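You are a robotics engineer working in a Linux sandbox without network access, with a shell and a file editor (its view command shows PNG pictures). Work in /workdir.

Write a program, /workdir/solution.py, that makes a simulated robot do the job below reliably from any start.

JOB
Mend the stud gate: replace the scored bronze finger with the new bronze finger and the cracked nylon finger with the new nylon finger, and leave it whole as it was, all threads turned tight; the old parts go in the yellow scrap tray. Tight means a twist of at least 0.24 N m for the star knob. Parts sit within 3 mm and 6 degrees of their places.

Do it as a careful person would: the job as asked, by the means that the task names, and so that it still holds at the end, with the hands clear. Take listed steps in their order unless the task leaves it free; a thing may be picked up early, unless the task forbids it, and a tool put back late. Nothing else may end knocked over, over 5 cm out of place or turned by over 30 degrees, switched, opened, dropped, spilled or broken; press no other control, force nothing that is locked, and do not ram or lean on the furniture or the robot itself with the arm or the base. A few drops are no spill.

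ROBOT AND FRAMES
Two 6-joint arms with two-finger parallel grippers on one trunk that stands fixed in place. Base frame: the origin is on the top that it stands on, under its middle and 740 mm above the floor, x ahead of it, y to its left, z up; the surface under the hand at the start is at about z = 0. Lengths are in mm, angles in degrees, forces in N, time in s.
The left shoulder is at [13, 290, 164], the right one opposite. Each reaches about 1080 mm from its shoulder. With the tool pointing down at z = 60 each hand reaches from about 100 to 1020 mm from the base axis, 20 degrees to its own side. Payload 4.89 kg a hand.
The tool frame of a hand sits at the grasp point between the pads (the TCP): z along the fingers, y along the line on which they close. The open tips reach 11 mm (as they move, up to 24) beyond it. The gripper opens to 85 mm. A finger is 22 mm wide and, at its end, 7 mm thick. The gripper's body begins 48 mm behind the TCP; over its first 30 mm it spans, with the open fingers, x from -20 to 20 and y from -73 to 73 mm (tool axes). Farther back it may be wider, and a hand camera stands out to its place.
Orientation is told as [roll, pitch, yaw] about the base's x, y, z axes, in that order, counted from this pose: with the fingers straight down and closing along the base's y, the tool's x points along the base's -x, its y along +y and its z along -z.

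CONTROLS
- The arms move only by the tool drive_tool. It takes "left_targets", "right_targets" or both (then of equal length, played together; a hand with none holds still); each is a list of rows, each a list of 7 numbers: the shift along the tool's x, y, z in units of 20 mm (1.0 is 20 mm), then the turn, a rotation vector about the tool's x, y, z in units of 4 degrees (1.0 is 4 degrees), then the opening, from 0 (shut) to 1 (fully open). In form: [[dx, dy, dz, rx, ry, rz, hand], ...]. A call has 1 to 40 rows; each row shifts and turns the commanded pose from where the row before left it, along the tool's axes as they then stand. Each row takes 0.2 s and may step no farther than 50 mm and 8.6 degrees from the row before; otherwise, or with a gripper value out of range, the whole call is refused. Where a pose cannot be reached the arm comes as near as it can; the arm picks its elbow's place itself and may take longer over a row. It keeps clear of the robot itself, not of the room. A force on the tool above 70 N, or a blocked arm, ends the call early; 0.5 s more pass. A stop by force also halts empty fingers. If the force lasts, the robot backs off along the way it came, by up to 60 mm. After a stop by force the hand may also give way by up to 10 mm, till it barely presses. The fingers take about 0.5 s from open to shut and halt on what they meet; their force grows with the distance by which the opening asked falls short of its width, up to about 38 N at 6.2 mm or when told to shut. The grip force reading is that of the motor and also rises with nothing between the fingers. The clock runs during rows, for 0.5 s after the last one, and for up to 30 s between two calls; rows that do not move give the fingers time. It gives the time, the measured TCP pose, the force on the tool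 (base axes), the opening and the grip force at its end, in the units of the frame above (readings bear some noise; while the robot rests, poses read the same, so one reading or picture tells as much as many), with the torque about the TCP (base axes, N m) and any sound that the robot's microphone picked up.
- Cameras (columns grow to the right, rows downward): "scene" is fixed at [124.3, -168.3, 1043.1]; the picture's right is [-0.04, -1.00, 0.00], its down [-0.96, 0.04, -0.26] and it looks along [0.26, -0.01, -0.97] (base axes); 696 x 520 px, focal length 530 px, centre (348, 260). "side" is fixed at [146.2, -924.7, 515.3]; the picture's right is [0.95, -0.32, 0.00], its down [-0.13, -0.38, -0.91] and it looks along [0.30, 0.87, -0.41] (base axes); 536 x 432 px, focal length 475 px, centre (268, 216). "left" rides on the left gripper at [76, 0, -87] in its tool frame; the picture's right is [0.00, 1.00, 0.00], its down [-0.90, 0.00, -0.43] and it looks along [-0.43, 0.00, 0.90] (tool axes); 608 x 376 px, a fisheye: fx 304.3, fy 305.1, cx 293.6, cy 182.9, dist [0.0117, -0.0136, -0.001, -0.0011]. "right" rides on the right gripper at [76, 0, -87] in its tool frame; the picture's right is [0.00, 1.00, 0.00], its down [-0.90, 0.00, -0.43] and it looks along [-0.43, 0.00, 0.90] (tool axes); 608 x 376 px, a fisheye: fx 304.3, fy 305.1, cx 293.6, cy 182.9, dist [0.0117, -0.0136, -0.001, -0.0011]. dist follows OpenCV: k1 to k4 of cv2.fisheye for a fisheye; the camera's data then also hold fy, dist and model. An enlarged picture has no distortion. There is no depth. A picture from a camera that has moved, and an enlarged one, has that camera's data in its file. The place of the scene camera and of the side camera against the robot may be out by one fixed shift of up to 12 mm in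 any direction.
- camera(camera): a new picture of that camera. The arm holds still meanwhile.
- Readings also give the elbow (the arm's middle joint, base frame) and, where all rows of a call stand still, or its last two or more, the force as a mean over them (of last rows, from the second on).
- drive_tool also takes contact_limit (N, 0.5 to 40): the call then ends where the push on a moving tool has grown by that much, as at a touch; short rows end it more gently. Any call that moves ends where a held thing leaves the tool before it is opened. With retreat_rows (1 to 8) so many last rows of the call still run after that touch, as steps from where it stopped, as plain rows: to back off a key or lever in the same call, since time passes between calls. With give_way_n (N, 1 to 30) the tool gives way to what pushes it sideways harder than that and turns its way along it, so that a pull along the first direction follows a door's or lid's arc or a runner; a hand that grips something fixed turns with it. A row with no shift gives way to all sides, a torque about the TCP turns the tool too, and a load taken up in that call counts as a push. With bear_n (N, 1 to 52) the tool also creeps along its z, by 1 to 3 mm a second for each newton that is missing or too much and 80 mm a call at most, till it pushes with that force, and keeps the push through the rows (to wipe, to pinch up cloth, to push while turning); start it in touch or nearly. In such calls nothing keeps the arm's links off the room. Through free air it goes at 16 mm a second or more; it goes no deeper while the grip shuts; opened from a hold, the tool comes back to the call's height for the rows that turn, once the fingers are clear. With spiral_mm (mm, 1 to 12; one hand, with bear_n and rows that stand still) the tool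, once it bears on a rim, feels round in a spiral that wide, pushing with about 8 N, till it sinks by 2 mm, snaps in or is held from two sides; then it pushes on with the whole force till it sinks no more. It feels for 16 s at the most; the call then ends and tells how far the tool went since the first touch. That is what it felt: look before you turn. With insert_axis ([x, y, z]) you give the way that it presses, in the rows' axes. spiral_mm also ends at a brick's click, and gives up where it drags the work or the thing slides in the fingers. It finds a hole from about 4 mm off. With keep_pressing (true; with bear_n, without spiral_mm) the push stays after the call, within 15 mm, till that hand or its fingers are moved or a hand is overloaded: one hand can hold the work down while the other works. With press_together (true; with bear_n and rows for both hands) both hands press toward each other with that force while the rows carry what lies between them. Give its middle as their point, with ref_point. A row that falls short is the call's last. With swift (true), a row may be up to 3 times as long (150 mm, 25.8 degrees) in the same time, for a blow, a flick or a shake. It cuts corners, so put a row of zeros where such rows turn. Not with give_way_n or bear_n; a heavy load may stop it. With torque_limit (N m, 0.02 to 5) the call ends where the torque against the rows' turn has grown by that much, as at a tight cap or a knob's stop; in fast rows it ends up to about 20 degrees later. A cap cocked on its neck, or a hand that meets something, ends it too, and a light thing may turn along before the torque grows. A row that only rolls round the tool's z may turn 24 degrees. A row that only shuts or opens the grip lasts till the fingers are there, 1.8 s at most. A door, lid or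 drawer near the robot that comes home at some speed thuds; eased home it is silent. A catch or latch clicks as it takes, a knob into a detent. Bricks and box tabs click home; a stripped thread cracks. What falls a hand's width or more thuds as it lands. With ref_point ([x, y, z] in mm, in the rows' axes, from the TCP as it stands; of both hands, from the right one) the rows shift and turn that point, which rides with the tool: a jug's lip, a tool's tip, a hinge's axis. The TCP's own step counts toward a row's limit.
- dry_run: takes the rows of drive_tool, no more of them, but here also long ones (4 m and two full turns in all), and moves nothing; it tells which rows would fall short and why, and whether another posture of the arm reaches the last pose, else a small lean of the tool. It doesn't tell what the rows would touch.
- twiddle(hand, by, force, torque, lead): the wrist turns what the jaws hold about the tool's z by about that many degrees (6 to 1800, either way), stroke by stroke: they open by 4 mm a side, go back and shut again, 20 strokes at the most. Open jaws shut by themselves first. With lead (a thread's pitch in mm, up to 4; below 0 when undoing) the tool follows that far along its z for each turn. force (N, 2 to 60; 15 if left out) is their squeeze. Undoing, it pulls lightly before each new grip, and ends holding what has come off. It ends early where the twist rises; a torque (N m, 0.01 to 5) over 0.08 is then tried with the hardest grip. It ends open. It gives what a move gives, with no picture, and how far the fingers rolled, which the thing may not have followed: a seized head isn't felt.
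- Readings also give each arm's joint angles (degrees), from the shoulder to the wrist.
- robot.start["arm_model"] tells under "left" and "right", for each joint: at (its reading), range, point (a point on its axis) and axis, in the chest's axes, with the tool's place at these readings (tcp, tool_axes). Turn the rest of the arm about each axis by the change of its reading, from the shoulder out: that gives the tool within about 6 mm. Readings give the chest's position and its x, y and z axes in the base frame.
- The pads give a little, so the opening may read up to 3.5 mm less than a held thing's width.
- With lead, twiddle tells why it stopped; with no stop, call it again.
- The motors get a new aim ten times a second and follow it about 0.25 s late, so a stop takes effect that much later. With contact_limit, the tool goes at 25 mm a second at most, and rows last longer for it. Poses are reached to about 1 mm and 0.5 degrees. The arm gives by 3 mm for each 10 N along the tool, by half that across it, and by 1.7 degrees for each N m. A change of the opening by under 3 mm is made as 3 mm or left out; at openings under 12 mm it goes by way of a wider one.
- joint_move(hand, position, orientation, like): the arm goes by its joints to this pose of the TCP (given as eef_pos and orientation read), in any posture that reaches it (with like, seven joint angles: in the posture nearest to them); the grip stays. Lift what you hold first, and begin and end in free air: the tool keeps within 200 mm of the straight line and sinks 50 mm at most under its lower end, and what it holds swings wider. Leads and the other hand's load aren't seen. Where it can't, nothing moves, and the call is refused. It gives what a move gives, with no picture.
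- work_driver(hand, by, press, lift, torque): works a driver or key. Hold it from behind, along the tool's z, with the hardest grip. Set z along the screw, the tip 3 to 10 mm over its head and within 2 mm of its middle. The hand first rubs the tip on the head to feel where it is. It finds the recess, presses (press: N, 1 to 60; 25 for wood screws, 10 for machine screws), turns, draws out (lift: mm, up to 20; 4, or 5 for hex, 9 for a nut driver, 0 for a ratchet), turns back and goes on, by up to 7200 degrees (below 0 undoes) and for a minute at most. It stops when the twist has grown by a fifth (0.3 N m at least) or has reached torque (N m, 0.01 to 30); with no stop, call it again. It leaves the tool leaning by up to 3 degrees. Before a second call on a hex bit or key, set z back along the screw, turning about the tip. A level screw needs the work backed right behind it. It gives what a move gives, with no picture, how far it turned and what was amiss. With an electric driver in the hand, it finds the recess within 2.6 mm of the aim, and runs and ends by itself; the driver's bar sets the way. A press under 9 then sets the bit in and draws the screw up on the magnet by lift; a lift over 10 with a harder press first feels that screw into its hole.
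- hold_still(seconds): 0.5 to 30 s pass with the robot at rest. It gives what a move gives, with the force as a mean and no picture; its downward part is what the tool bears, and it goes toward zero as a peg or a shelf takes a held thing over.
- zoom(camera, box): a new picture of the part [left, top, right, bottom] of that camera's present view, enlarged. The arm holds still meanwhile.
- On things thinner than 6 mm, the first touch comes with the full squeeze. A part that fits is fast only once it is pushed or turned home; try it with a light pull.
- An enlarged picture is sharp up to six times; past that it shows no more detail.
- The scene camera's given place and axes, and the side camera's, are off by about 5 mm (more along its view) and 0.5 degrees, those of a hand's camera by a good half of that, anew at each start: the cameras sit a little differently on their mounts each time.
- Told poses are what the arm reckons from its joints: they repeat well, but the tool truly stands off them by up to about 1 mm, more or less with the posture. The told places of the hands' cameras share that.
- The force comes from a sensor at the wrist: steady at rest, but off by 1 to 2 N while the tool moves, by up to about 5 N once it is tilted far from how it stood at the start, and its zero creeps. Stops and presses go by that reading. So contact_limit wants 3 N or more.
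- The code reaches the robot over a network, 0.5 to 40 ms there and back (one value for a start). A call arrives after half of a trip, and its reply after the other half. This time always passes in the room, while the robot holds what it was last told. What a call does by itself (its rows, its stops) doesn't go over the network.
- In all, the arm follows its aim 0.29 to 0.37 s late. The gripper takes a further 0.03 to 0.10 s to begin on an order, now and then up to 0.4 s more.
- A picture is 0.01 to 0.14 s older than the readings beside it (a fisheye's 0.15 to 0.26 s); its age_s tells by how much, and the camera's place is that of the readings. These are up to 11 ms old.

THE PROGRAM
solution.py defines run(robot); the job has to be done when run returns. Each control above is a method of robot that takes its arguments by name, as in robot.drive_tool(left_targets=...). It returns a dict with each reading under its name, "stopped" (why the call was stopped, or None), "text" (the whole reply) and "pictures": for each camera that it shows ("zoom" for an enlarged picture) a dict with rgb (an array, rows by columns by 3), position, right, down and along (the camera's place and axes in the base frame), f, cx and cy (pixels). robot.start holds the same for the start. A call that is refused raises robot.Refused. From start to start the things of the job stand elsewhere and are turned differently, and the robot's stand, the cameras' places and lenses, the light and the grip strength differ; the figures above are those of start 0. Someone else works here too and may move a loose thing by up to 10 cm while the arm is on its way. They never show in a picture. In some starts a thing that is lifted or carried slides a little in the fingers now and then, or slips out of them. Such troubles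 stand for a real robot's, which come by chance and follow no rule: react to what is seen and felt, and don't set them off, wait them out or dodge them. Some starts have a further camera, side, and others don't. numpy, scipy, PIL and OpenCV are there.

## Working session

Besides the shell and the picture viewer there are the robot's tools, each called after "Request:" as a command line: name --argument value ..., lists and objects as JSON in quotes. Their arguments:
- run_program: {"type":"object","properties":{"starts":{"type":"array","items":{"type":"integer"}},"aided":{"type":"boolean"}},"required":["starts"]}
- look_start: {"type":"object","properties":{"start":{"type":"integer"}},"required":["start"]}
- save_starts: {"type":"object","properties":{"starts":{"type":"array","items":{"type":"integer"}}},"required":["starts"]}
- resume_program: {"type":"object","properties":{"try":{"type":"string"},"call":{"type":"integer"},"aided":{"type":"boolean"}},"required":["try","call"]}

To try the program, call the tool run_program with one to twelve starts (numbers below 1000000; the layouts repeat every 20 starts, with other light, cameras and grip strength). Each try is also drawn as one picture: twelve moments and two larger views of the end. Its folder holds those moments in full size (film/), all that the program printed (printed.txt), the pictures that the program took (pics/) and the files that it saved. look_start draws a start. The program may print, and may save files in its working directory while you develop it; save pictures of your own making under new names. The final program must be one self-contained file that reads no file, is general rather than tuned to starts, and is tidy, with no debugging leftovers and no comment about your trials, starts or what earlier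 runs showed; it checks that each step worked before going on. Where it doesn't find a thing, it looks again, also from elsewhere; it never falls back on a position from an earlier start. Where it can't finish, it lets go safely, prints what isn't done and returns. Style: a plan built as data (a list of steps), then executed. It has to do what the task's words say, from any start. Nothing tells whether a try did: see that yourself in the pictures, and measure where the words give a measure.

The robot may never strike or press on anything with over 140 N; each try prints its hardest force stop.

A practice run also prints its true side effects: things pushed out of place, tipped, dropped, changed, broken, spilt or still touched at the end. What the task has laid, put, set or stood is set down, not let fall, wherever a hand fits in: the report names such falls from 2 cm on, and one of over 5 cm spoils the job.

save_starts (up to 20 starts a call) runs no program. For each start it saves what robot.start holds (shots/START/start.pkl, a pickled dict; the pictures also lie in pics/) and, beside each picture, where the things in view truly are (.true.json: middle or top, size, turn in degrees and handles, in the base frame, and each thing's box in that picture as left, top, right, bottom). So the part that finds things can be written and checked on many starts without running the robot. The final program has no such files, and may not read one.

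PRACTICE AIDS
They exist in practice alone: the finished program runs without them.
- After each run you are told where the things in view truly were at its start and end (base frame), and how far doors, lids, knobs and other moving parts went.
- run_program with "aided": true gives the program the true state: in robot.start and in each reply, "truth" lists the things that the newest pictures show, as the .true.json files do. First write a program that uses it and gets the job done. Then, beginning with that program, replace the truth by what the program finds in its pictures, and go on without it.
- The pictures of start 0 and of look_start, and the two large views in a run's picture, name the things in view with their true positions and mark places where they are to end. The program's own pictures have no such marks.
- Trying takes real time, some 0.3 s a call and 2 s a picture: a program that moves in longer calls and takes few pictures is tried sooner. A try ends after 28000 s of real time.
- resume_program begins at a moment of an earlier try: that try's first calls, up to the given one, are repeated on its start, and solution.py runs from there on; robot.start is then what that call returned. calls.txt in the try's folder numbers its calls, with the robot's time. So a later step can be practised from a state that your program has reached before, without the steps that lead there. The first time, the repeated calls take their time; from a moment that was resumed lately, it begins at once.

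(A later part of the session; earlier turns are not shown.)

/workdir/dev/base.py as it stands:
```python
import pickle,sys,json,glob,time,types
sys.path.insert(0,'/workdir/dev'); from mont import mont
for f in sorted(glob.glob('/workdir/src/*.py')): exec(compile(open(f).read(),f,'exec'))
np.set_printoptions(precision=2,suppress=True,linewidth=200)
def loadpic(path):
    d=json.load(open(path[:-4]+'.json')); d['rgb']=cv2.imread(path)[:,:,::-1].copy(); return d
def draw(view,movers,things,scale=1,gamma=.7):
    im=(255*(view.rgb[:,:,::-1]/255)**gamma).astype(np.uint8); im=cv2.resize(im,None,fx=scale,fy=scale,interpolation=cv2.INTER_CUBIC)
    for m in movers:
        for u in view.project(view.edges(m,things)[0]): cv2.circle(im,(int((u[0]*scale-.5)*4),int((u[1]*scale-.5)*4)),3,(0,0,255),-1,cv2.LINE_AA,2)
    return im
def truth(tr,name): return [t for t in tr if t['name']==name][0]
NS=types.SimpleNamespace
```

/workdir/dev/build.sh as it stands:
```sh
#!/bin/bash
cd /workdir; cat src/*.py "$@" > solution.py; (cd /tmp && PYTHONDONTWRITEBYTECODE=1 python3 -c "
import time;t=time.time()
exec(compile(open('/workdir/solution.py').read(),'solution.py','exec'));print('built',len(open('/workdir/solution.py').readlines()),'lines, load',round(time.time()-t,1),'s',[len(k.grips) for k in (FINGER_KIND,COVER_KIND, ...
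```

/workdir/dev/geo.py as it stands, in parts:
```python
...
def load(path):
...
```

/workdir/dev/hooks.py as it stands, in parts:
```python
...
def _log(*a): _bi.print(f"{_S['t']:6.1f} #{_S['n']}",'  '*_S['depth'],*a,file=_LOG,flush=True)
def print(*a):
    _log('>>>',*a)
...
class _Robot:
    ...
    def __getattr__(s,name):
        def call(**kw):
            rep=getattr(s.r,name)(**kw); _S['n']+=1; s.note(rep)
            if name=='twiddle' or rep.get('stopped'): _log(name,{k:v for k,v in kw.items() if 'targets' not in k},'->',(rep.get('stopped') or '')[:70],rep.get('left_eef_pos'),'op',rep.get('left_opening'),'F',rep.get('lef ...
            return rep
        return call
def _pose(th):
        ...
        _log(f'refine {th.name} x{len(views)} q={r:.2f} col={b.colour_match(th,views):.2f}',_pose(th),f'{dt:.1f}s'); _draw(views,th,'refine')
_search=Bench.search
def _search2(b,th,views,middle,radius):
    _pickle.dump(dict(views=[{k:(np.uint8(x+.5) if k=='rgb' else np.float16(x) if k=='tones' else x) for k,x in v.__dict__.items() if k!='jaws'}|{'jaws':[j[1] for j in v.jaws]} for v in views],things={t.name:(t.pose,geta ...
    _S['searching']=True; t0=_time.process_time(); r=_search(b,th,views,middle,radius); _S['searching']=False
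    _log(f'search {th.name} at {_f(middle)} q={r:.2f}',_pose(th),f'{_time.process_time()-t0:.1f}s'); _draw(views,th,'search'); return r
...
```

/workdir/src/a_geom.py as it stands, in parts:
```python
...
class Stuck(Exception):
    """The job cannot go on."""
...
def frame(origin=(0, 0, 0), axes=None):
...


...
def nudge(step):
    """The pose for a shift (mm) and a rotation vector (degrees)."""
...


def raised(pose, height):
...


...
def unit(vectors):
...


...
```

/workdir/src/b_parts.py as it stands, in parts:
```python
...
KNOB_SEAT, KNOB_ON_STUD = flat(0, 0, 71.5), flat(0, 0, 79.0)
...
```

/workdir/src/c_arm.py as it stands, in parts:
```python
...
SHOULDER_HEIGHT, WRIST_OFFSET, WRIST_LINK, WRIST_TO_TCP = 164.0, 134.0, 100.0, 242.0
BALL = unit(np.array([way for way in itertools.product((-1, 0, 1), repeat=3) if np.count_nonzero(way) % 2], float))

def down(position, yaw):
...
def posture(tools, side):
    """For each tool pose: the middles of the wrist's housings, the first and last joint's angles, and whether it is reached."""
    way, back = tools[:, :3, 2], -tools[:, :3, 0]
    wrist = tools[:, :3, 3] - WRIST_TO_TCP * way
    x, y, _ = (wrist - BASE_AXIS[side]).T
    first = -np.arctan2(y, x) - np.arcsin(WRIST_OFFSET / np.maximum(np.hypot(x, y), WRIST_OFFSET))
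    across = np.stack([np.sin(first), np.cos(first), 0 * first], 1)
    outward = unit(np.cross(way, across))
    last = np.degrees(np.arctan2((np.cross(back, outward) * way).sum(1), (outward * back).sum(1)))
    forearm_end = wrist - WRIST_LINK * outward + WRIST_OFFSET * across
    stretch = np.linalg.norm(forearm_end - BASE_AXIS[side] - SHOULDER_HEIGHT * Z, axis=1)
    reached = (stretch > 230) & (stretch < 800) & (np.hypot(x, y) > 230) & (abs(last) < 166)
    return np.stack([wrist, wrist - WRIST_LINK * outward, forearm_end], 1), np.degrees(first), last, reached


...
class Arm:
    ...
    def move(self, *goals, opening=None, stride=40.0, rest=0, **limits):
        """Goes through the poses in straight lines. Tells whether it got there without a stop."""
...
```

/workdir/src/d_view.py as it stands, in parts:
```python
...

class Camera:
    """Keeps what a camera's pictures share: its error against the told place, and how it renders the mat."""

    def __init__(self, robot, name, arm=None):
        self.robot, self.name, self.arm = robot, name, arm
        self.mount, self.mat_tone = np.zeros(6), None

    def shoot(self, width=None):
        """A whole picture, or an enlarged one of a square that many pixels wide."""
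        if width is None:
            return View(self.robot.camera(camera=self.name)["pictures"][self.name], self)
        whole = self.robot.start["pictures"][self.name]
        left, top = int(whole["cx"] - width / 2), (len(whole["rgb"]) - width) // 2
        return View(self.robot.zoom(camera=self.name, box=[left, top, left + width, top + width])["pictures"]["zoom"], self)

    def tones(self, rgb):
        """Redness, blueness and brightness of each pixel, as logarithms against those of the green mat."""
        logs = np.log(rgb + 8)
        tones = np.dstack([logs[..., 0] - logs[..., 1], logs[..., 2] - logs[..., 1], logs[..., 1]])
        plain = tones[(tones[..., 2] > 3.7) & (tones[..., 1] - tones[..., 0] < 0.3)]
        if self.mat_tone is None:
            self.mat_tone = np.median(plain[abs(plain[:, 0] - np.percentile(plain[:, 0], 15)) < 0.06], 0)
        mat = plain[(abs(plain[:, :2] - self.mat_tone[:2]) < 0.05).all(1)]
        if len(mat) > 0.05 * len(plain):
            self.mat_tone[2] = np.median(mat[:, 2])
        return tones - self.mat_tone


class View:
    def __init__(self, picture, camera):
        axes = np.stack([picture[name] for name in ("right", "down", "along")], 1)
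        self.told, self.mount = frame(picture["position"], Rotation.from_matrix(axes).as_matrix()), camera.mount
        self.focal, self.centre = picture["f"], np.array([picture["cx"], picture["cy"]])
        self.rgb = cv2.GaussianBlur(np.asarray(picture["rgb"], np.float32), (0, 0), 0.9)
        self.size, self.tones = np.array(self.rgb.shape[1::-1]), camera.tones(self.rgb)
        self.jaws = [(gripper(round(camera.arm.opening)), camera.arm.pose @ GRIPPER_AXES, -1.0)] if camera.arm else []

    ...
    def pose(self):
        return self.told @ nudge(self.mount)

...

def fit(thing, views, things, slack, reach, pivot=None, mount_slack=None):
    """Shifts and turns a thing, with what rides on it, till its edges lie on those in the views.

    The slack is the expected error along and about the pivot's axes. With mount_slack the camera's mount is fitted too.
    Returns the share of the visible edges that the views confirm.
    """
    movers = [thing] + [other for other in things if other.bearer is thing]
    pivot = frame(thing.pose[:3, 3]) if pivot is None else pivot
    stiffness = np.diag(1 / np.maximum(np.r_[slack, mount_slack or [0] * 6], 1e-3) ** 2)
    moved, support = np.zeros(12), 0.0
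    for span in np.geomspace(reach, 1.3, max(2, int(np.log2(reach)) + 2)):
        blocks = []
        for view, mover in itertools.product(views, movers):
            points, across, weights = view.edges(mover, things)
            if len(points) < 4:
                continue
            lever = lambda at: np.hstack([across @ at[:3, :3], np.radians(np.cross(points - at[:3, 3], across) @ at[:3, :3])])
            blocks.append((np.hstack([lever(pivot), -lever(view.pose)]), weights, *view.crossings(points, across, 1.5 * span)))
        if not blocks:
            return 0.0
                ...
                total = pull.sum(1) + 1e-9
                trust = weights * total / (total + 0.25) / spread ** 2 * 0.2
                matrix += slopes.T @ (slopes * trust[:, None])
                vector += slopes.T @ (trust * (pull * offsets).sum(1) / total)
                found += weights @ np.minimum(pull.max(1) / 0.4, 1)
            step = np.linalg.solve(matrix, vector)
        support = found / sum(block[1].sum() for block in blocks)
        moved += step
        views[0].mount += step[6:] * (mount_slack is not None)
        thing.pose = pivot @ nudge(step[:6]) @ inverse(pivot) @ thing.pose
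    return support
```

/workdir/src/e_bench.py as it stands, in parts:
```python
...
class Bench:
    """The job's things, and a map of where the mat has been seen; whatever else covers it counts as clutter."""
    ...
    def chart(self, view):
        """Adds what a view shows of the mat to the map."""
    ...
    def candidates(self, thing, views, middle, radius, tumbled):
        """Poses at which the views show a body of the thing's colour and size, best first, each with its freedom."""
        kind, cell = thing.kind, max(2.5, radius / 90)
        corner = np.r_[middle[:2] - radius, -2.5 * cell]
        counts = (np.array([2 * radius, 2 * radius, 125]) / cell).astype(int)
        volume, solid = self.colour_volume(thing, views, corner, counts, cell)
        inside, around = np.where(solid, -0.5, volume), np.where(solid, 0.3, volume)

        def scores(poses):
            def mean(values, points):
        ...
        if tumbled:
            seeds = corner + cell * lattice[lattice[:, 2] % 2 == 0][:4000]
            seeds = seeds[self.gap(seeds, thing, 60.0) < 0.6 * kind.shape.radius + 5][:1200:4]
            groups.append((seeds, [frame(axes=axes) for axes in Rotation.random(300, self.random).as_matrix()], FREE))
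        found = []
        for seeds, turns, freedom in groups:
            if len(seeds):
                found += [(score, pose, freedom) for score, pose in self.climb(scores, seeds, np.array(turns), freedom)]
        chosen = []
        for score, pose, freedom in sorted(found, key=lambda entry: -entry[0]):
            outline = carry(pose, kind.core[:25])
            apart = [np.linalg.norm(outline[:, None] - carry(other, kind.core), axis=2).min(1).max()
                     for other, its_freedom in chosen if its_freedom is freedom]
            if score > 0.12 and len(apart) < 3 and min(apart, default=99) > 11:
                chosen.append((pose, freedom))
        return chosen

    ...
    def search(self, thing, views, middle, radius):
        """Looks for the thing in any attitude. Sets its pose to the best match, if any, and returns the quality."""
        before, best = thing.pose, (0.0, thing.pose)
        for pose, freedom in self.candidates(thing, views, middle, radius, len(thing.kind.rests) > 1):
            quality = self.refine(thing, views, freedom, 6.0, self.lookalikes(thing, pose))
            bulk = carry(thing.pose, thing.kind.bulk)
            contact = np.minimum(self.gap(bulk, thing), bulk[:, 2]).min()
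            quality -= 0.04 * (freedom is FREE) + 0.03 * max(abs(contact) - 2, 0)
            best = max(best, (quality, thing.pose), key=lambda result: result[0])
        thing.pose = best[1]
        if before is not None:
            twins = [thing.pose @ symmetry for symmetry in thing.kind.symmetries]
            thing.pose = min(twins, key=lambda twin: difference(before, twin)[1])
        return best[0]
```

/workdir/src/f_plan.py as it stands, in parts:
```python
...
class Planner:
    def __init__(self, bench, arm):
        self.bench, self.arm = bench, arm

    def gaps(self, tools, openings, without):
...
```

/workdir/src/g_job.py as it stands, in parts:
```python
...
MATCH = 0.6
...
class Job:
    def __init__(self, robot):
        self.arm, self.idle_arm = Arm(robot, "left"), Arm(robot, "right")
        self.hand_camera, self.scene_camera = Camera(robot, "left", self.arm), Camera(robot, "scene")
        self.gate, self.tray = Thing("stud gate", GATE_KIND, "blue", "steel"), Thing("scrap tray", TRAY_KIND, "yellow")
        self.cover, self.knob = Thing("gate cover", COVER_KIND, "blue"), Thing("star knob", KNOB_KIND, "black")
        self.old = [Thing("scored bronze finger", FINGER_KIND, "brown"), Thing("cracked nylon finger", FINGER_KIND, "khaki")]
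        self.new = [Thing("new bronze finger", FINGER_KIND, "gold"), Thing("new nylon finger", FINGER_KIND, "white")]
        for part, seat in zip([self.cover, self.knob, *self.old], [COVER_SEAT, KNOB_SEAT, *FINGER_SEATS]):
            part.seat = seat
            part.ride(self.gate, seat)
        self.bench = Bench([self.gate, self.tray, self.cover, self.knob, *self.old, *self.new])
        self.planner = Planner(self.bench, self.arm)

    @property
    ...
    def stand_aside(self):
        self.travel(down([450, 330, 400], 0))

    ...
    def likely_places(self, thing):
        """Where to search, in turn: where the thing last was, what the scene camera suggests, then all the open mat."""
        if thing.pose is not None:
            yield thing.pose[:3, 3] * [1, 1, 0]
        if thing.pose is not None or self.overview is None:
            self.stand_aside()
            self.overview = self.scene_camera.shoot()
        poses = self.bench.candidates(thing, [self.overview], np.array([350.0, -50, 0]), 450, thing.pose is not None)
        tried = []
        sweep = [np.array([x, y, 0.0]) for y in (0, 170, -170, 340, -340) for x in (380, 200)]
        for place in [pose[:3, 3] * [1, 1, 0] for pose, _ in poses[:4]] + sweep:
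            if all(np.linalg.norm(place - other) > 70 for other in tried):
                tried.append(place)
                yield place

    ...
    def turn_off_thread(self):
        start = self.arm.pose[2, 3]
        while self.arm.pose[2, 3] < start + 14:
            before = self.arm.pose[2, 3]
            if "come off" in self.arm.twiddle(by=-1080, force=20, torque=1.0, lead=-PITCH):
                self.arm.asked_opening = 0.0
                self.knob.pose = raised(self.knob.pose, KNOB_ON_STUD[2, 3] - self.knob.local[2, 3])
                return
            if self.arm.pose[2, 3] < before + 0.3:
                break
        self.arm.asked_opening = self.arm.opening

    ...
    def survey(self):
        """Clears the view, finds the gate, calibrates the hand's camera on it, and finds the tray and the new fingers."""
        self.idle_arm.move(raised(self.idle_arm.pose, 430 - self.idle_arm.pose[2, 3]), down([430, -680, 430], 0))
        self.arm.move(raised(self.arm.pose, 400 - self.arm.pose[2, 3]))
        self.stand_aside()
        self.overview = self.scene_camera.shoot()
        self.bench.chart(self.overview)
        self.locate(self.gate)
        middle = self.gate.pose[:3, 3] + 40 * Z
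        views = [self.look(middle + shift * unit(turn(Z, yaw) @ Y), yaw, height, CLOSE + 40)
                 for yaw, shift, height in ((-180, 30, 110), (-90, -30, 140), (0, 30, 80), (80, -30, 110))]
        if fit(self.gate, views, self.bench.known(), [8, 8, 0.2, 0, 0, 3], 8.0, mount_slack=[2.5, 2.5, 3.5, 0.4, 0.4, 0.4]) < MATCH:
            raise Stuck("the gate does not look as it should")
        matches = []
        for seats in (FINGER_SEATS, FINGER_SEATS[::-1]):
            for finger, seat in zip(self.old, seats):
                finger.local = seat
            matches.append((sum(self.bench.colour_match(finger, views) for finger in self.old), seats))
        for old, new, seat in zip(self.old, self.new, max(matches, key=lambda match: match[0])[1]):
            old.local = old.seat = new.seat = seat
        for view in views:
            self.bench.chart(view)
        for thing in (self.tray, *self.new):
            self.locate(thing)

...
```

Request:
run_program --starts '[20]' --aided true

```text
start 20: the program ran to its end; ended at 10 s after 151 calls; force stops 0; side effects: none; picture: runs/014_start20/film.png
truly, at the start (base frame, mm): new bronze finger middle [286.0, 42.0, 10.0], turned -103.0 degrees; new nylon finger middle [421.0, 129.0, 10.0], turned 147.0 degrees; gate cover middle [330.0, -80.0, 48.0], turned -90.0 degrees; star knob middle [330.0, -80.0, 72.0], turned -90.0 degrees; scored bronze finger middle [320.0, -54.0, 40.0], turned -90.0 degrees; cracked nylon finger middle [320.0, -106.0, 40.0], turned -90.0 degrees; gate scrap top [345.0, -285.0, 4.0], turned -90.0 degrees; stud gate leaflet middle [639.0, -188.0, 133.0], turned -82.0 degrees; tape measure middle [470.0, 343.0, 33.0], turned -85.0 degrees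; yellow scrap tray middle [345.0, -285.0, 15.0], turned -90.0 degrees; orange valve middle [385.0, -485.0, 24.0], turned -89.0 degrees; red valve middle [385.0, -543.0, 24.0], turned -87.0 degrees; white valve middle [263.0, -485.0, 24.0], turned -95.0 degrees
truly, at the end (base frame, mm): new bronze finger middle [286.0, 42.0, 10.0], turned -103.0 degrees; new nylon finger middle [421.0, 129.0, 10.0], turned 147.0 degrees; gate cover middle [330.0, -80.0, 48.0], turned -90.0 degrees; star knob middle [330.0, -80.0, 72.0], turned -90.0 degrees; scored bronze finger middle [320.0, -54.0, 40.0], turned -90.0 degrees; cracked nylon finger middle [320.0, -106.0, 40.0], turned -90.0 degrees; gate scrap top [345.0, -285.0, 4.0], turned -90.0 degrees; tape measure middle [470.0, 343.0, 33.0], turned -85.0 degrees; torch middle [130.0, 183.0, 22.0], turned -100.0 degrees; valve island leaflet middle [584.0, -830.0, 133.0], turned -90.0 degrees; yellow valve middle [385.0, -601.0, 24.0], turned -85.0 degrees; red valve middle [385.0, -543.0, 24.0], turned -87.0 degrees
park (450, -420, 600) True [] None
30 0 (197,-197)A (245,-204)A (277,-229)A (303,-459)? (373,-443)? (147,-158)A
30 -90 (197,-197)A (234,-232)A (249,-362)A (303,-459)? (373,-443)? (147,-158)A
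30 -180 (197,-197)A (234,-232)A (249,-362)A (303,-459)? (373,-443)? (147,-158)A
30 80 (212,-172)A (229,-246)A (249,-362)A (303,-459)? (373,-443)? (179,-126)A
200 0 (197,-197)A (234,-232)A (234,-435)? (306,-414)? (369,-398)? (147,-158)A
200 -90 (197,-197)A (234,-232)A (234,-435)? (306,-414)? (369,-398)? (136,-168)A
200 -180 (197,-197)A (202,-317)A (234,-435)? (306,-414)? (369,-398)? (147,-158)A
200 80 (197,-197)A (229,-246)A (234,-435)? (306,-414)? (369,-398)? (158,-147)A
park (420, -290, 620) True [] None
30 0 (197,-197)A (234,-232)A (240,-406)A (303,-459)? (373,-443)? (136,-168)A
30 -90 (181,-223)A (197,-331)A (234,-435)? (303,-459)? (373,-443)? (136,-168)A
30 -180 (189,-210)A (191,-345)A (234,-435)? (303,-459)? (373,-443)? (136,-168)A
30 80 (181,-223)A (191,-345)A (234,-435)? (303,-459)? (373,-443)? (158,-147)A
200 0 (181,-223)A (175,-387)A (234,-435)? (306,-414)? (369,-398)? (136,-168)A
200 -90 (181,-223)A (181,-373)A (234,-435)? (306,-414)? (369,-398)? (125,-178)A
200 -180 (157,-261)A (175,-387)A (234,-435)? (306,-414)? (369,-398)? (136,-168)A
200 80 (181,-223)A (181,-373)A (234,-435)? (306,-414)? (369,-398)? (136,-168)A
park (430, -680, 430) True [] None
30 0 (197,-197)A (239,-218)A (274,-244)A (314,-265)A (373,-443)? (39,-262)?
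30 -90 (197,-197)A (239,-218)A (271,-259)A (308,-369)A (373,-443)? (-4,-304)?
30 -180 (197,-197)A (239,-218)A (274,-244)A (308,-369)A (373,-443)? (50,-251)A
30 80 (220,-159)A (255,-176)A (277,-229)A (308,-369)A (373,-443)? (125,-178)A
200 0 (204,-185)A (239,-218)A (271,-259)A (306,-414)? (369,-398)? (-15,-314)A
200 -90 (197,-197)A (239,-218)A (274,-244)A (306,-414)? (369,-398)? (-15,-314)A
200 -180 (204,-185)A (239,-218)A (265,-288)A (306,-414)? (369,-398)? (39,-262)A
200 80 (212,-172)A (239,-218)A (271,-259)A (306,-414)? (369,-398)? (-4,-304)A
```

```bash
cd /workdir && cat runs/014_start20/printed.txt; ls runs/014_start20/pics
```

```text
park (450, -420, 600) True [] None
30 0 (197,-197)A (245,-204)A (277,-229)A (303,-459)? (373,-443)? (147,-158)A
30 -90 (197,-197)A (234,-232)A (249,-362)A (303,-459)? (373,-443)? (147,-158)A
30 -180 (197,-197)A (234,-232)A (249,-362)A (303,-459)? (373,-443)? (147,-158)A
30 80 (212,-172)A (229,-246)A (249,-362)A (303,-459)? (373,-443)? (179,-126)A
200 0 (197,-197)A (234,-232)A (234,-435)? (306,-414)? (369,-398)? (147,-158)A
200 -90 (197,-197)A (234,-232)A (234,-435)? (306,-414)? (369,-398)? (136,-168)A
200 -180 (197,-197)A (202,-317)A (234,-435)? (306,-414)? (369,-398)? (147,-158)A
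200 80 (197,-197)A (229,-246)A (234,-435)? (306,-414)? (369,-398)? (158,-147)A
park (420, -290, 620) True [] None
30 0 (197,-197)A (234,-232)A (240,-406)A (303,-459)? (373,-443)? (136,-168)A
30 -90 (181,-223)A (197,-331)A (234,-435)? (303,-459)? (373,-443)? (136,-168)A
30 -180 (189,-210)A (191,-345)A (234,-435)? (303,-459)? (373,-443)? (136,-168)A
30 80 (181,-223)A (191,-345)A (234,-435)? (303,-459)? (373,-443)? (158,-147)A
200 0 (181,-223)A (175,-387)A (234,-435)? (306,-414)? (369,-398)? (136,-168)A
200 -90 (181,-223)A (181,-373)A (234,-435)? (306,-414)? (369,-398)? (125,-178)A
200 -180 (157,-261)A (175,-387)A (234,-435)? (306,-414)? (369,-398)? (136,-168)A
200 80 (181,-223)A (181,-373)A (234,-435)? (306,-414)? (369,-398)? (136,-168)A
park (430, -680, 430) True [] None
30 0 (197,-197)A (239,-218)A (274,-244)A (314,-265)A (373,-443)? (39,-262)?
30 -90 (197,-197)A (239,-218)A (271,-259)A (308,-369)A (373,-443)? (-4,-304)?
30 -180 (197,-197)A (239,-218)A (274,-244)A (308,-369)A (373,-443)? (50,-251)A
30 80 (220,-159)A (255,-176)A (277,-229)A (308,-369)A (373,-443)? (125,-178)A
200 0 (204,-185)A (239,-218)A (271,-259)A (306,-414)? (369,-398)? (-15,-314)A
200 -90 (197,-197)A (239,-218)A (274,-244)A (306,-414)? (369,-398)? (-15,-314)A
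200 -180 (204,-185)A (239,-218)A (265,-288)A (306,-414)? (369,-398)? (39,-262)A
200 80 (212,-172)A (239,-218)A (271,-259)A (306,-414)? (369,-398)? (-4,-304)A
000_left.json
000_left.png
000_right.json
000_right.png
000_scene.json
000_scene.png
000_side.json
000_side.png
003_scene.json
003_scene.png
053_scene.json
053_scene.png
103_scene.json
103_scene.png
```

```bash
cd /workdir && python3 -c "
import cv2,numpy as np
ims=[cv2.imread(f'runs/014_start20/pics/{n}_scene.png') for n in ('003','053','103')]
cv2.imwrite('/tmp/m.jpg',np.hstack([cv2.resize(i,(557,416)) for i in ims]))"
```

```text
(no output)
```

View /tmp/m.jpg

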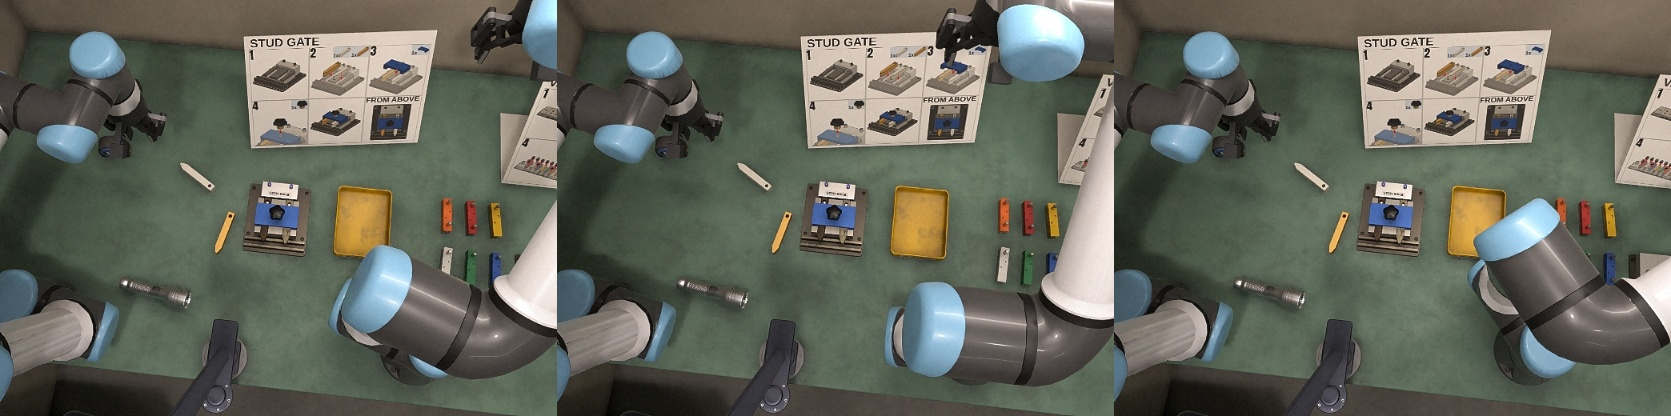

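```bash
cd /workdir && cat > /tmp/a.py <<'EOF'
exec(open('dev/base.py').read())
import json,pickle,glob
ims=[]
for s in range(20):
    d=pickle.load(open(f'shots/{s}/start.pkl','rb'))
    t={}
    for f in glob.glob(f'shots/{s}/pics/*.true.json'):
        j=json.load(open(f)); j=j if isinstance(j,list) else j.get('things',j)
        for x in j: t[x['name']]=x
    fs=[np.array(t[n]['centre'][:2]) for n in ('new bronze finger','new nylon finger') if n in t]
    print(s,np.round(d['pictures']['scene']['position']),[(f.tolist(),int(np.linalg.norm(f-[60,420]))) for f in fs],d['right_eef_pos'],'side' in d['pictures'] and np.round(d['pictures']['side']['position']))
    ims.append(cv2.resize(d['pictures']['scene']['rgb'][:,:,::-1],(348,260)))
cv2.imwrite('/tmp/m.jpg',np.vstack([np.hstack(ims[i:i+5]) for i in range(0,20,5)]))
for row in pickle.load(open('runs/014_start20/reach.pkl','rb')):
    if row[0][1]==-290 and row[5] and 'other' not in row[5]:
        h,_,_,r=posture(row[3][None],'left'); print(row[3][:3,3].round(),row[5],np.linalg.norm(h[0,2]-[60,420,164]).round(),end='; ')
EOF
python3 /tmp/a.py
```

```text
0 [ 124. -168. 1043.] [([286.0, 42.0], 440), ([421.0, 129.0], 463)] [622.1, -442.4, 304.9] [ 146. -925.  515.]
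1 [-36. -45. 947.] [([281.0, 23.0], 454), ([229.0, -86.0], 533)] [393.7, -512.7, 346.3] [ 607. -935.  371.]
2 [  64.  -65. 1054.] [([340.0, 182.0], 367), ([333.0, 44.0], 464)] [552.3, -498.8, 353.0] [ 508. -969.  470.]
3 [ 111. -310.  969.] [([400.0, 55.0], 498), ([238.0, 96.0], 369)] [570.1, -355.2, 331.8] [  44. -832.  486.]
4 [  63.   31. 1011.] [([418.0, 157.0], 444), ([382.0, -11.0], 538)] [593.1, -533.2, 266.3] [  533. -1026.   318.]
5 [ 44.  33. 950.] [([351.0, 26.0], 489), ([400.0, 177.0], 417)] [479.0, -292.1, 286.3] [  13. -761.  482.]
6 [ 31.  88. 985.] [([202.0, -20.0], 462), ([395.0, 44.0], 503)] [511.7, -435.4, 327.4] [  -21. -1239.   643.]
7 [  85. -153. 1018.] [([218.0, 61.0], 392), ([388.0, 58.0], 488)] [504.0, -424.5, 363.0] [  557. -1267.   545.]
8 [  60. -176.  981.] [([422.0, 113.0], 474), ([291.0, 78.0], 412)] [583.6, -384.3, 315.8] [ 203. -904.  458.]
9 [-20. -37. 998.] [([267.0, 200.0], 302), ([349.0, 58.0], 463)] [636.1, -363.4, 292.8] [ 408. -876.  511.]
10 [ 26.  63. 948.] [([229.0, 49.0], 407), ([290.0, 115.0], 382)] [515.3, -350.4, 295.1] [ 143. -850.  509.]
11 [  59. -148. 1054.] [([429.0, -14.0], 569), ([235.0, -11.0], 465)] [487.2, -538.7, 351.1] [  382. -1053.   411.]
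12 [ -22.  -35. 1010.] [([362.0, 2.0], 515), ([154.0, -111.0], 539)] [485.6, -484.8, 357.6] [-356.  403.  435.]
13 [ 391. -292. 1137.] [([367.0, 255.0], 348), ([176.0, 14.0], 422)] [631.4, -473.1, 288.8] [-250. -464.  906.]
14 [ 66.  29. 968.] [([317.0, 136.0], 383), ([368.0, 51.0], 480)] [518.1, -385.1, 368.7] [ -22. -777.  517.]
15 [  98.  133. 1002.] [([472.0, 11.0], 580), ([370.0, 239.0], 358)] [597.5, -386.9, 295.4] [ -38. -805.  432.]
16 [ 80.  73. 979.] [([425.0, 131.0], 465), ([322.0, 218.0], 330)] [640.0, -290.6, 300.3] [  -63. -1082.   617.]
17 [  14.  -70. 1008.] [([392.0, -86.0], 605), ([279.0, -47.0], 515)] [372.7, -547.5, 272.3] [  463. -1071.   356.]
18 [   5.   34. 1063.] [([344.0, 113.0], 418), ([177.0, -4.0], 439)] [610.3, -510.0, 314.0] [  458. -1058.   389.]
19 [ 192. -196. 1066.] [([295.0, 119.0], 381), ([415.0, 20.0], 534)] [504.3, -604.1, 276.0] [ -442. -1194.  1262.]
[ 303. -459.   30.] joint 3 at its end (1 is at the shoulder) 810.0; [ 373. -443.   30.] joint 3 at its end (1 is at the shoulder) 815.0; [ 234. -435.   30.] the arm would meet the robot's body 770.0; [ 303. -459.   30.] joint 3 at its end (1 is at the shoulder) 810.0; [ 373. -443.   30.] joint 3 at its end (1 is at the shoulder) 815.0; [ 234. -435.   30.] the arm would meet the robot's body 770.0; [ 303. -459.   30.] joint 3 at its end (1 is at the shoulder) 810.0; [ 373. -443.   30.] joint 3 at its end (1 is at the shoulder) 815.0; [ 234. -435.   30.] the arm would meet the robot's body 770.0; [ 303. -459.   30.] joint 3 at its end (1 is at the shoulder) 810.0; [ 373. -443.   30.] joint 3 at its end (1 is at the shoulder) 815.0; [ 234. -435.  200.] the arm would meet the robot's body 811.0; [ 306. -414.  200.] joint 3 at its end (1 is at the shoulder) 809.0; [ 369. -398.  200.] joint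 3 at its end (1 is at the shoulder) 813.0; [ 234. -435.  200.] the arm would meet the robot's body 811.0; [ 306. -414.  200.] joint 3 at its end (1 is at the shoulder) 809.0; [ 369. -398.  200.] joint 3 at its end (1 is at the shoulder) 813.0; [ 234. -435.  200.] the arm would meet the robot's body 811.0; [ 306. -414.  200.] joint 3 at its end (1 is at the shoulder) 809.0; [ 369. -398.  200.] joint 3 at its end (1 is at the shoulder) 813.0; [ 234. -435.  200.] the arm would meet the robot's body 811.0; [ 306. -414.  200.] joint 3 at its end (1 is at the shoulder) 809.0; [ 369. -398.  200.] joint 3 at its end (1 is at the shoulder) 813.0; 
```

View /tmp/m.jpg

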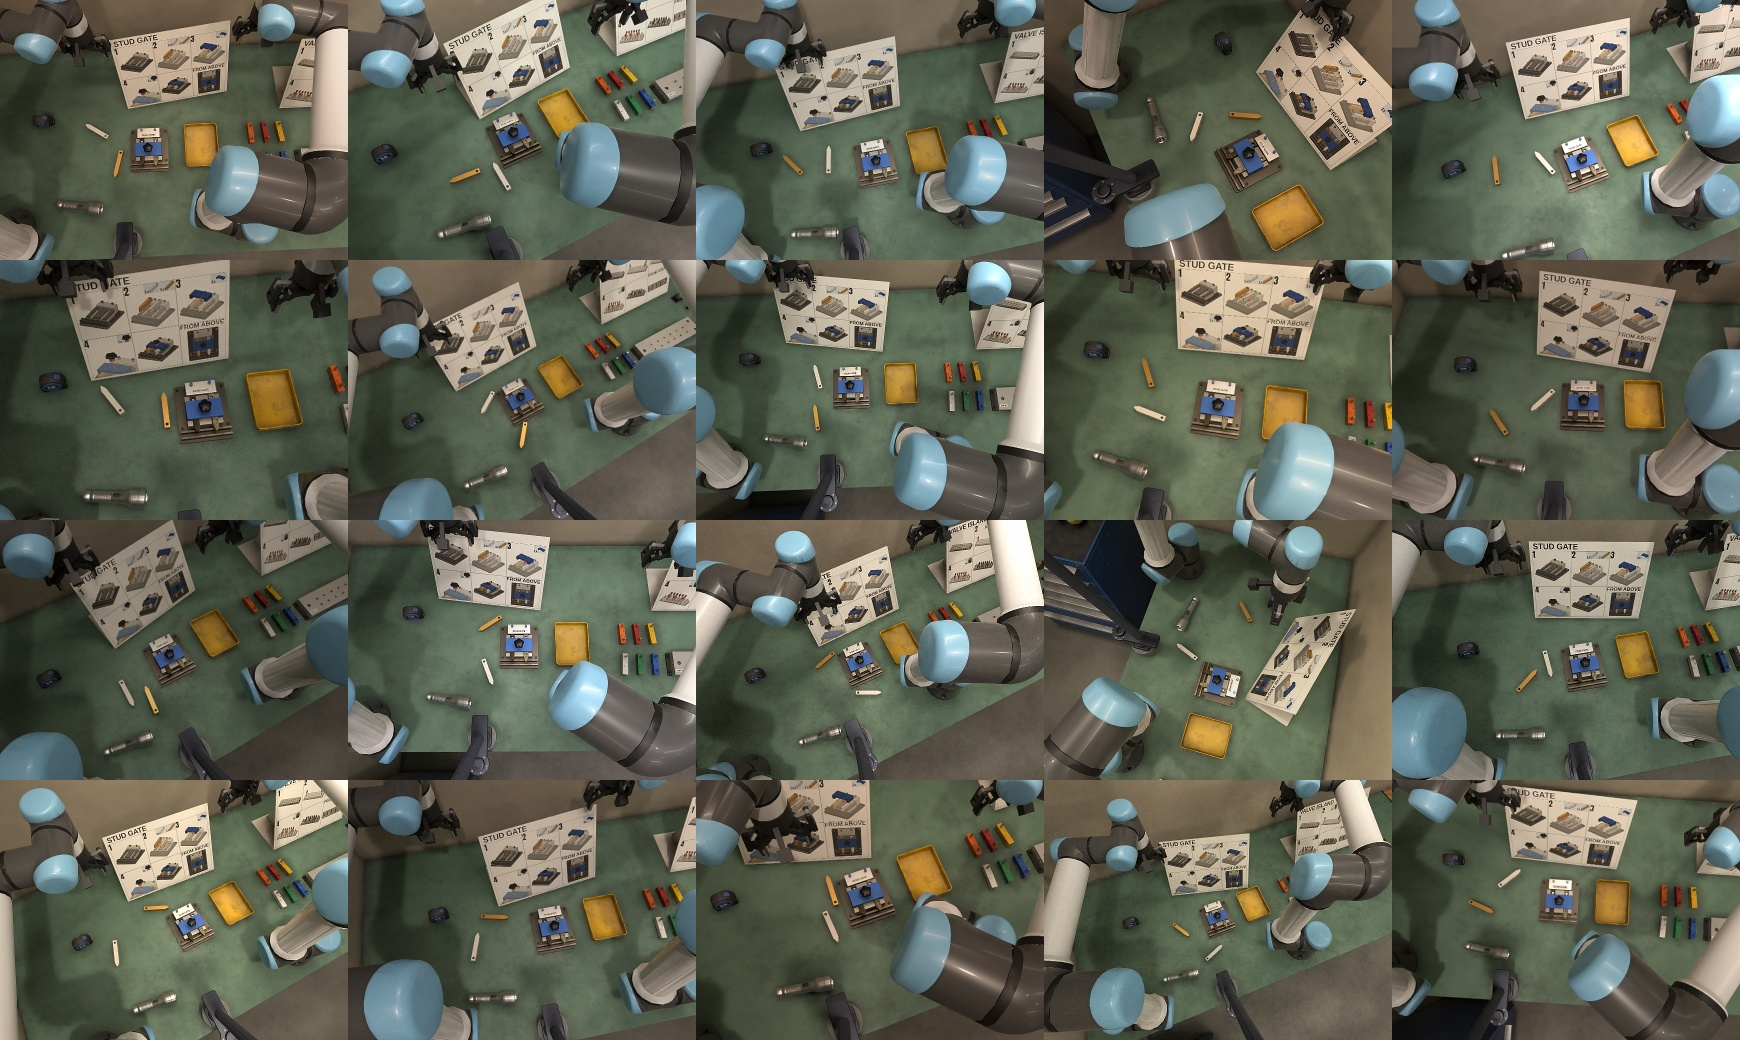

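```bash
cd /workdir && python3 - <<'EOF'
import re
def sub(f,a,b,n=1):
    s=open(f).read(); assert s.count(a)>=1,(f,a); assert n==0 or s.count(a)==n,(f,a,s.count(a)); open(f,'w').write(s.replace(a,b))
c='src/c_arm.py'
sub(c,'''BALL = unit(''','''PARKING, ASIDE = (420, -290, 650), (450, 330, 400)
PARKED_ARM = [((60, -285), 150), ((60, -420), 190)]
BALL = unit(''')
sub(c,'''    reached = (stretch > 230) & (stretch < 800) & (np.hypot(x, y) > 230) & (abs(last) < 166)
    return np.stack([wrist, wrist - WRIST_LINK * outward, forearm_end], 1), np.degrees(first), last, reached
''','''    reached = (stretch > 230) & (stretch < 803) & (np.hypot(x, y) > 230) & (abs(last) < 166)
    for (axis, radius), point in itertools.product(PARKED_ARM, (wrist, tools[:, :3, 3], tools[:, :3, 3] - 50 * back)):
        reached &= np.linalg.norm(point[:, :2] - axis, axis=1) > radius
    return np.stack([wrist, wrist - WRIST_LINK * outward, forearm_end], 1), np.degrees(first), last, reached
''')
d='src/d_view.py'
sub(d,'''        self.mount, self.mat_tone = np.zeros(6), None
''','''        self.mount, self.calibrated, self.mat_tone = np.zeros(6), False, None
''')
sub(d,'''        self.told, self.mount = frame(picture["position"], Rotation.from_matrix(axes).as_matrix()), camera.mount''',
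'''        self.told, self.camera = frame(picture["position"], Rotation.from_matrix(axes).as_matrix()), camera''')
sub(d,'nudge(self.mount)','nudge(self.camera.mount)')
sub(d,'reach, pivot=None, mount_slack=None):','reach, pivot=None):')
sub(d,"With mount_slack the camera's mount is fitted too.","An uncalibrated camera's mount is fitted too.")
sub(d,'''    stiffness = np.diag(1 / np.maximum(np.r_[slack, mount_slack or [0] * 6], 1e-3) ** 2)
''','''    camera = views[0].camera
    stiffness = np.diag(1 / np.maximum(np.r_[slack, MOUNT_SLACK * (not camera.calibrated)], 1e-3) ** 2)
''')
sub(d,'''    moved, support = np.zeros(12), 0.0
''','''    moved, support = np.zeros(12), 0.0
    camera.mount = camera.mount * camera.calibrated
''')
sub(d,'''        views[0].mount += step[6:] * (mount_slack is not None)
''','''        camera.mount = camera.mount + step[6:]
''')
sub(d,'''class Camera:''','''MOUNT_SLACK = np.array([2.5, 2.5, 3.5, 0.4, 0.4, 0.4])


class Camera:''')
f='src/f_plan.py'
sub(f,'''        self.bench, self.arm = bench, arm
''','''        self.bench, self.arm, self.bad_spots = bench, arm, []
''')
sub(f,'''        chosen = []
        while len(chosen) < count''','''        for spot in self.bad_spots:
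            costs[np.linalg.norm(spots - spot, axis=1) < 45] = np.inf
        chosen = []
        while len(chosen) < count''')
g='src/g_job.py'
sub(g,'''        self.planner = Planner(self.bench, self.arm)
''','''        self.planner, self.overviews = Planner(self.bench, self.arm), []
''')
sub(g,'down([450, 330, 400], 0)','down(ASIDE, 0)')
sub(g,'''        if thing.pose is not None:
            yield thing.pose[:3, 3] * [1, 1, 0]
        if thing.pose is not None or self.overview is None:
            self.stand_aside()
            self.overview = self.scene_camera.shoot()
        poses = self.bench.candidates(thing, [self.overview], np.array([350.0, -50, 0]), 450, thing.pose is not None)
        tried = []
        sweep = [np.array([x, y, 0.0]) for y in (0, 170, -170, 340, -340) for x in (380, 200)]
        for place in [pose[:3, 3] * [1, 1, 0] for pose, _ in poses[:4]] + sweep:
''','''        lost = thing.pose is not None
        if lost:
            yield thing.pose[:3, 3] * [1, 1, 0]
            self.stand_aside()
            self.overviews = [self.scene_camera.shoot()]
        hints = [self.bench.candidates(thing, [view], np.array([350.0, -50, 0]), 450, lost)[:3] for view in self.overviews]
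        hints = [pose[:3, 3] * [1, 1, 0] for _, pose, _ in sorted(itertools.chain(*hints), key=lambda hint: -hint[0])]
        tried = []
        for place in hints + [np.array([x, y, 0.0]) for y in (0, 170, -170, 340, -340) for x in (380, 200)]:
''')
sub(g,'''        self.idle_arm.move(raised(self.idle_arm.pose, 430 - self.idle_arm.pose[2, 3]), down([430, -680, 430], 0))
        self.arm.move(raised(self.arm.pose, 400 - self.arm.pose[2, 3]))
        self.stand_aside()
        self.overview = self.scene_camera.shoot()
        self.bench.chart(self.overview)
''','''        for arm, place in ((self.arm, ASIDE), (self.idle_arm, PARKING)):
            if not arm.move(raised(arm.pose, 420 - arm.pose[2, 3]), down(place, 0), rest=2):
                raise Stuck(f"the {arm.side} hand did not get out of the way")
            self.overviews.append(self.scene_camera.shoot())
            self.bench.chart(self.overviews[-1])
''')
sub(g,''', 8.0, mount_slack=[2.5, 2.5, 3.5, 0.4, 0.4, 0.4]) < MATCH:
            raise Stuck("the gate does not look as it should")
''',''', 8.0) < MATCH:
            raise Stuck("the gate does not look as it should")
        self.hand_camera.calibrated = True
''')
sub(g,'''                self.knob.pose = raised(self.knob.pose, KNOB_ON_STUD[2, 3] - self.knob.local[2, 3])
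''','''                self.knob.pose = raised(self.knob.pose, self.arm.pose[2, 3] - start - 1.5)
''')
e='src/e_bench.py'
sub(e,"best first, each with its freedom.","best first: (score, pose, freedom).")
sub(e,'for other, its_freedom in chosen if','for _, other, its_freedom in chosen if')
sub(e,'chosen.append((pose, freedom))','chosen.append((score, pose, freedom))')
sub(e,'for pose, freedom in self.candidates(','for _, pose, freedom in self.candidates(')
h='dev/hooks.py'
sub(h,"for k,x in v.__dict__.items() if k!='jaws'}|{'jaws':[j[1] for j in v.jaws]}","for k,x in v.__dict__.items() if k not in('jaws','camera')}|{'jaws':[(round(v.opening),j[1]) for j in v.jaws],'mount':v.camera.mount}")
sub(h,"_search=Bench.search","""_vi=View.__init__
def _vi2(v,p,c): _vi(v,p,c); v.opening=c.arm.opening if c.arm else 0
View.__init__=_vi2
_search=Bench.search""")
sub(h,"            return rep\n","            elif 'out of reach' in rep.get('text',''): _log('REACH',[l for l in rep['text'].splitlines() if 'out of reach' in l],rep.get('left_eef_pos'),rep.get('left_orientation'))\n            return rep\n")
EOF
dev/build.sh dev/hooks.py
```

```text
0 built 1239 lines, load 1.4 s [2196, 704, 1536] 127
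```

Request:
run_program --starts '[20]' --aided true

```text
start 20: the program ran to its end; ended at 430 s after 139 calls; force stops 0; side effects: none; picture: runs/015_start20/film.png
truly, at the start (base frame, mm): new bronze finger middle [286.0, 42.0, 10.0], turned -103.0 degrees; new nylon finger middle [421.0, 129.0, 10.0], turned 147.0 degrees; gate cover middle [330.0, -80.0, 48.0], turned -90.0 degrees; star knob middle [330.0, -80.0, 72.0], turned -90.0 degrees; scored bronze finger middle [320.0, -54.0, 40.0], turned -90.0 degrees; cracked nylon finger middle [320.0, -106.0, 40.0], turned -90.0 degrees; gate scrap top [345.0, -285.0, 4.0], turned -90.0 degrees; stud gate leaflet middle [639.0, -188.0, 133.0], turned -82.0 degrees; tape measure middle [470.0, 343.0, 33.0], turned -85.0 degrees; yellow scrap tray middle [345.0, -285.0, 15.0], turned -90.0 degrees; orange valve middle [385.0, -485.0, 24.0], turned -89.0 degrees; red valve middle [385.0, -543.0, 24.0], turned -87.0 degrees; white valve middle [263.0, -485.0, 24.0], turned -95.0 degrees
truly, at the end (base frame, mm): new bronze finger middle [651.0, 188.0, 53.0], turned 150.0 degrees; new nylon finger middle [421.0, 129.0, 10.0], turned 147.0 degrees; gate cover middle [291.0, 174.0, 10.0], turned -90.0 degrees; star knob middle [170.0, -80.0, 13.0], turned -155.0 degrees; scored bronze finger middle [345.0, -255.0, 14.0], turned -90.0 degrees; cracked nylon finger middle [320.0, -106.0, 40.0], turned -90.0 degrees; gate scrap top [345.0, -285.0, 4.0], turned -90.0 degrees; tape measure middle [470.0, 343.0, 33.0], turned -85.0 degrees; stud gate leaflet middle [639.0, -188.0, 133.0], turned -82.0 degrees
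398 Trying again: the hand did not get to its place.
402 Trying again: the hand did not get to its place.
406 Trying again: the hand did not get to its place.
411 Trying again: the hand did not get to its place.
416 Trying again: the hand did not get to its place.
421 Trying again: the hand did not get to its place.
425 Trying again: the hand did not get to its place.
430 Trying again: the hand did not get to its place.
430 Stopped: the new bronze finger could not be brought to its place. Not done: fit the new bronze finger; put the cracked nylon finger in the scrap tray; fit the new nylon finger; put the cover back; screw the star knob on tight; take the hand clear
```

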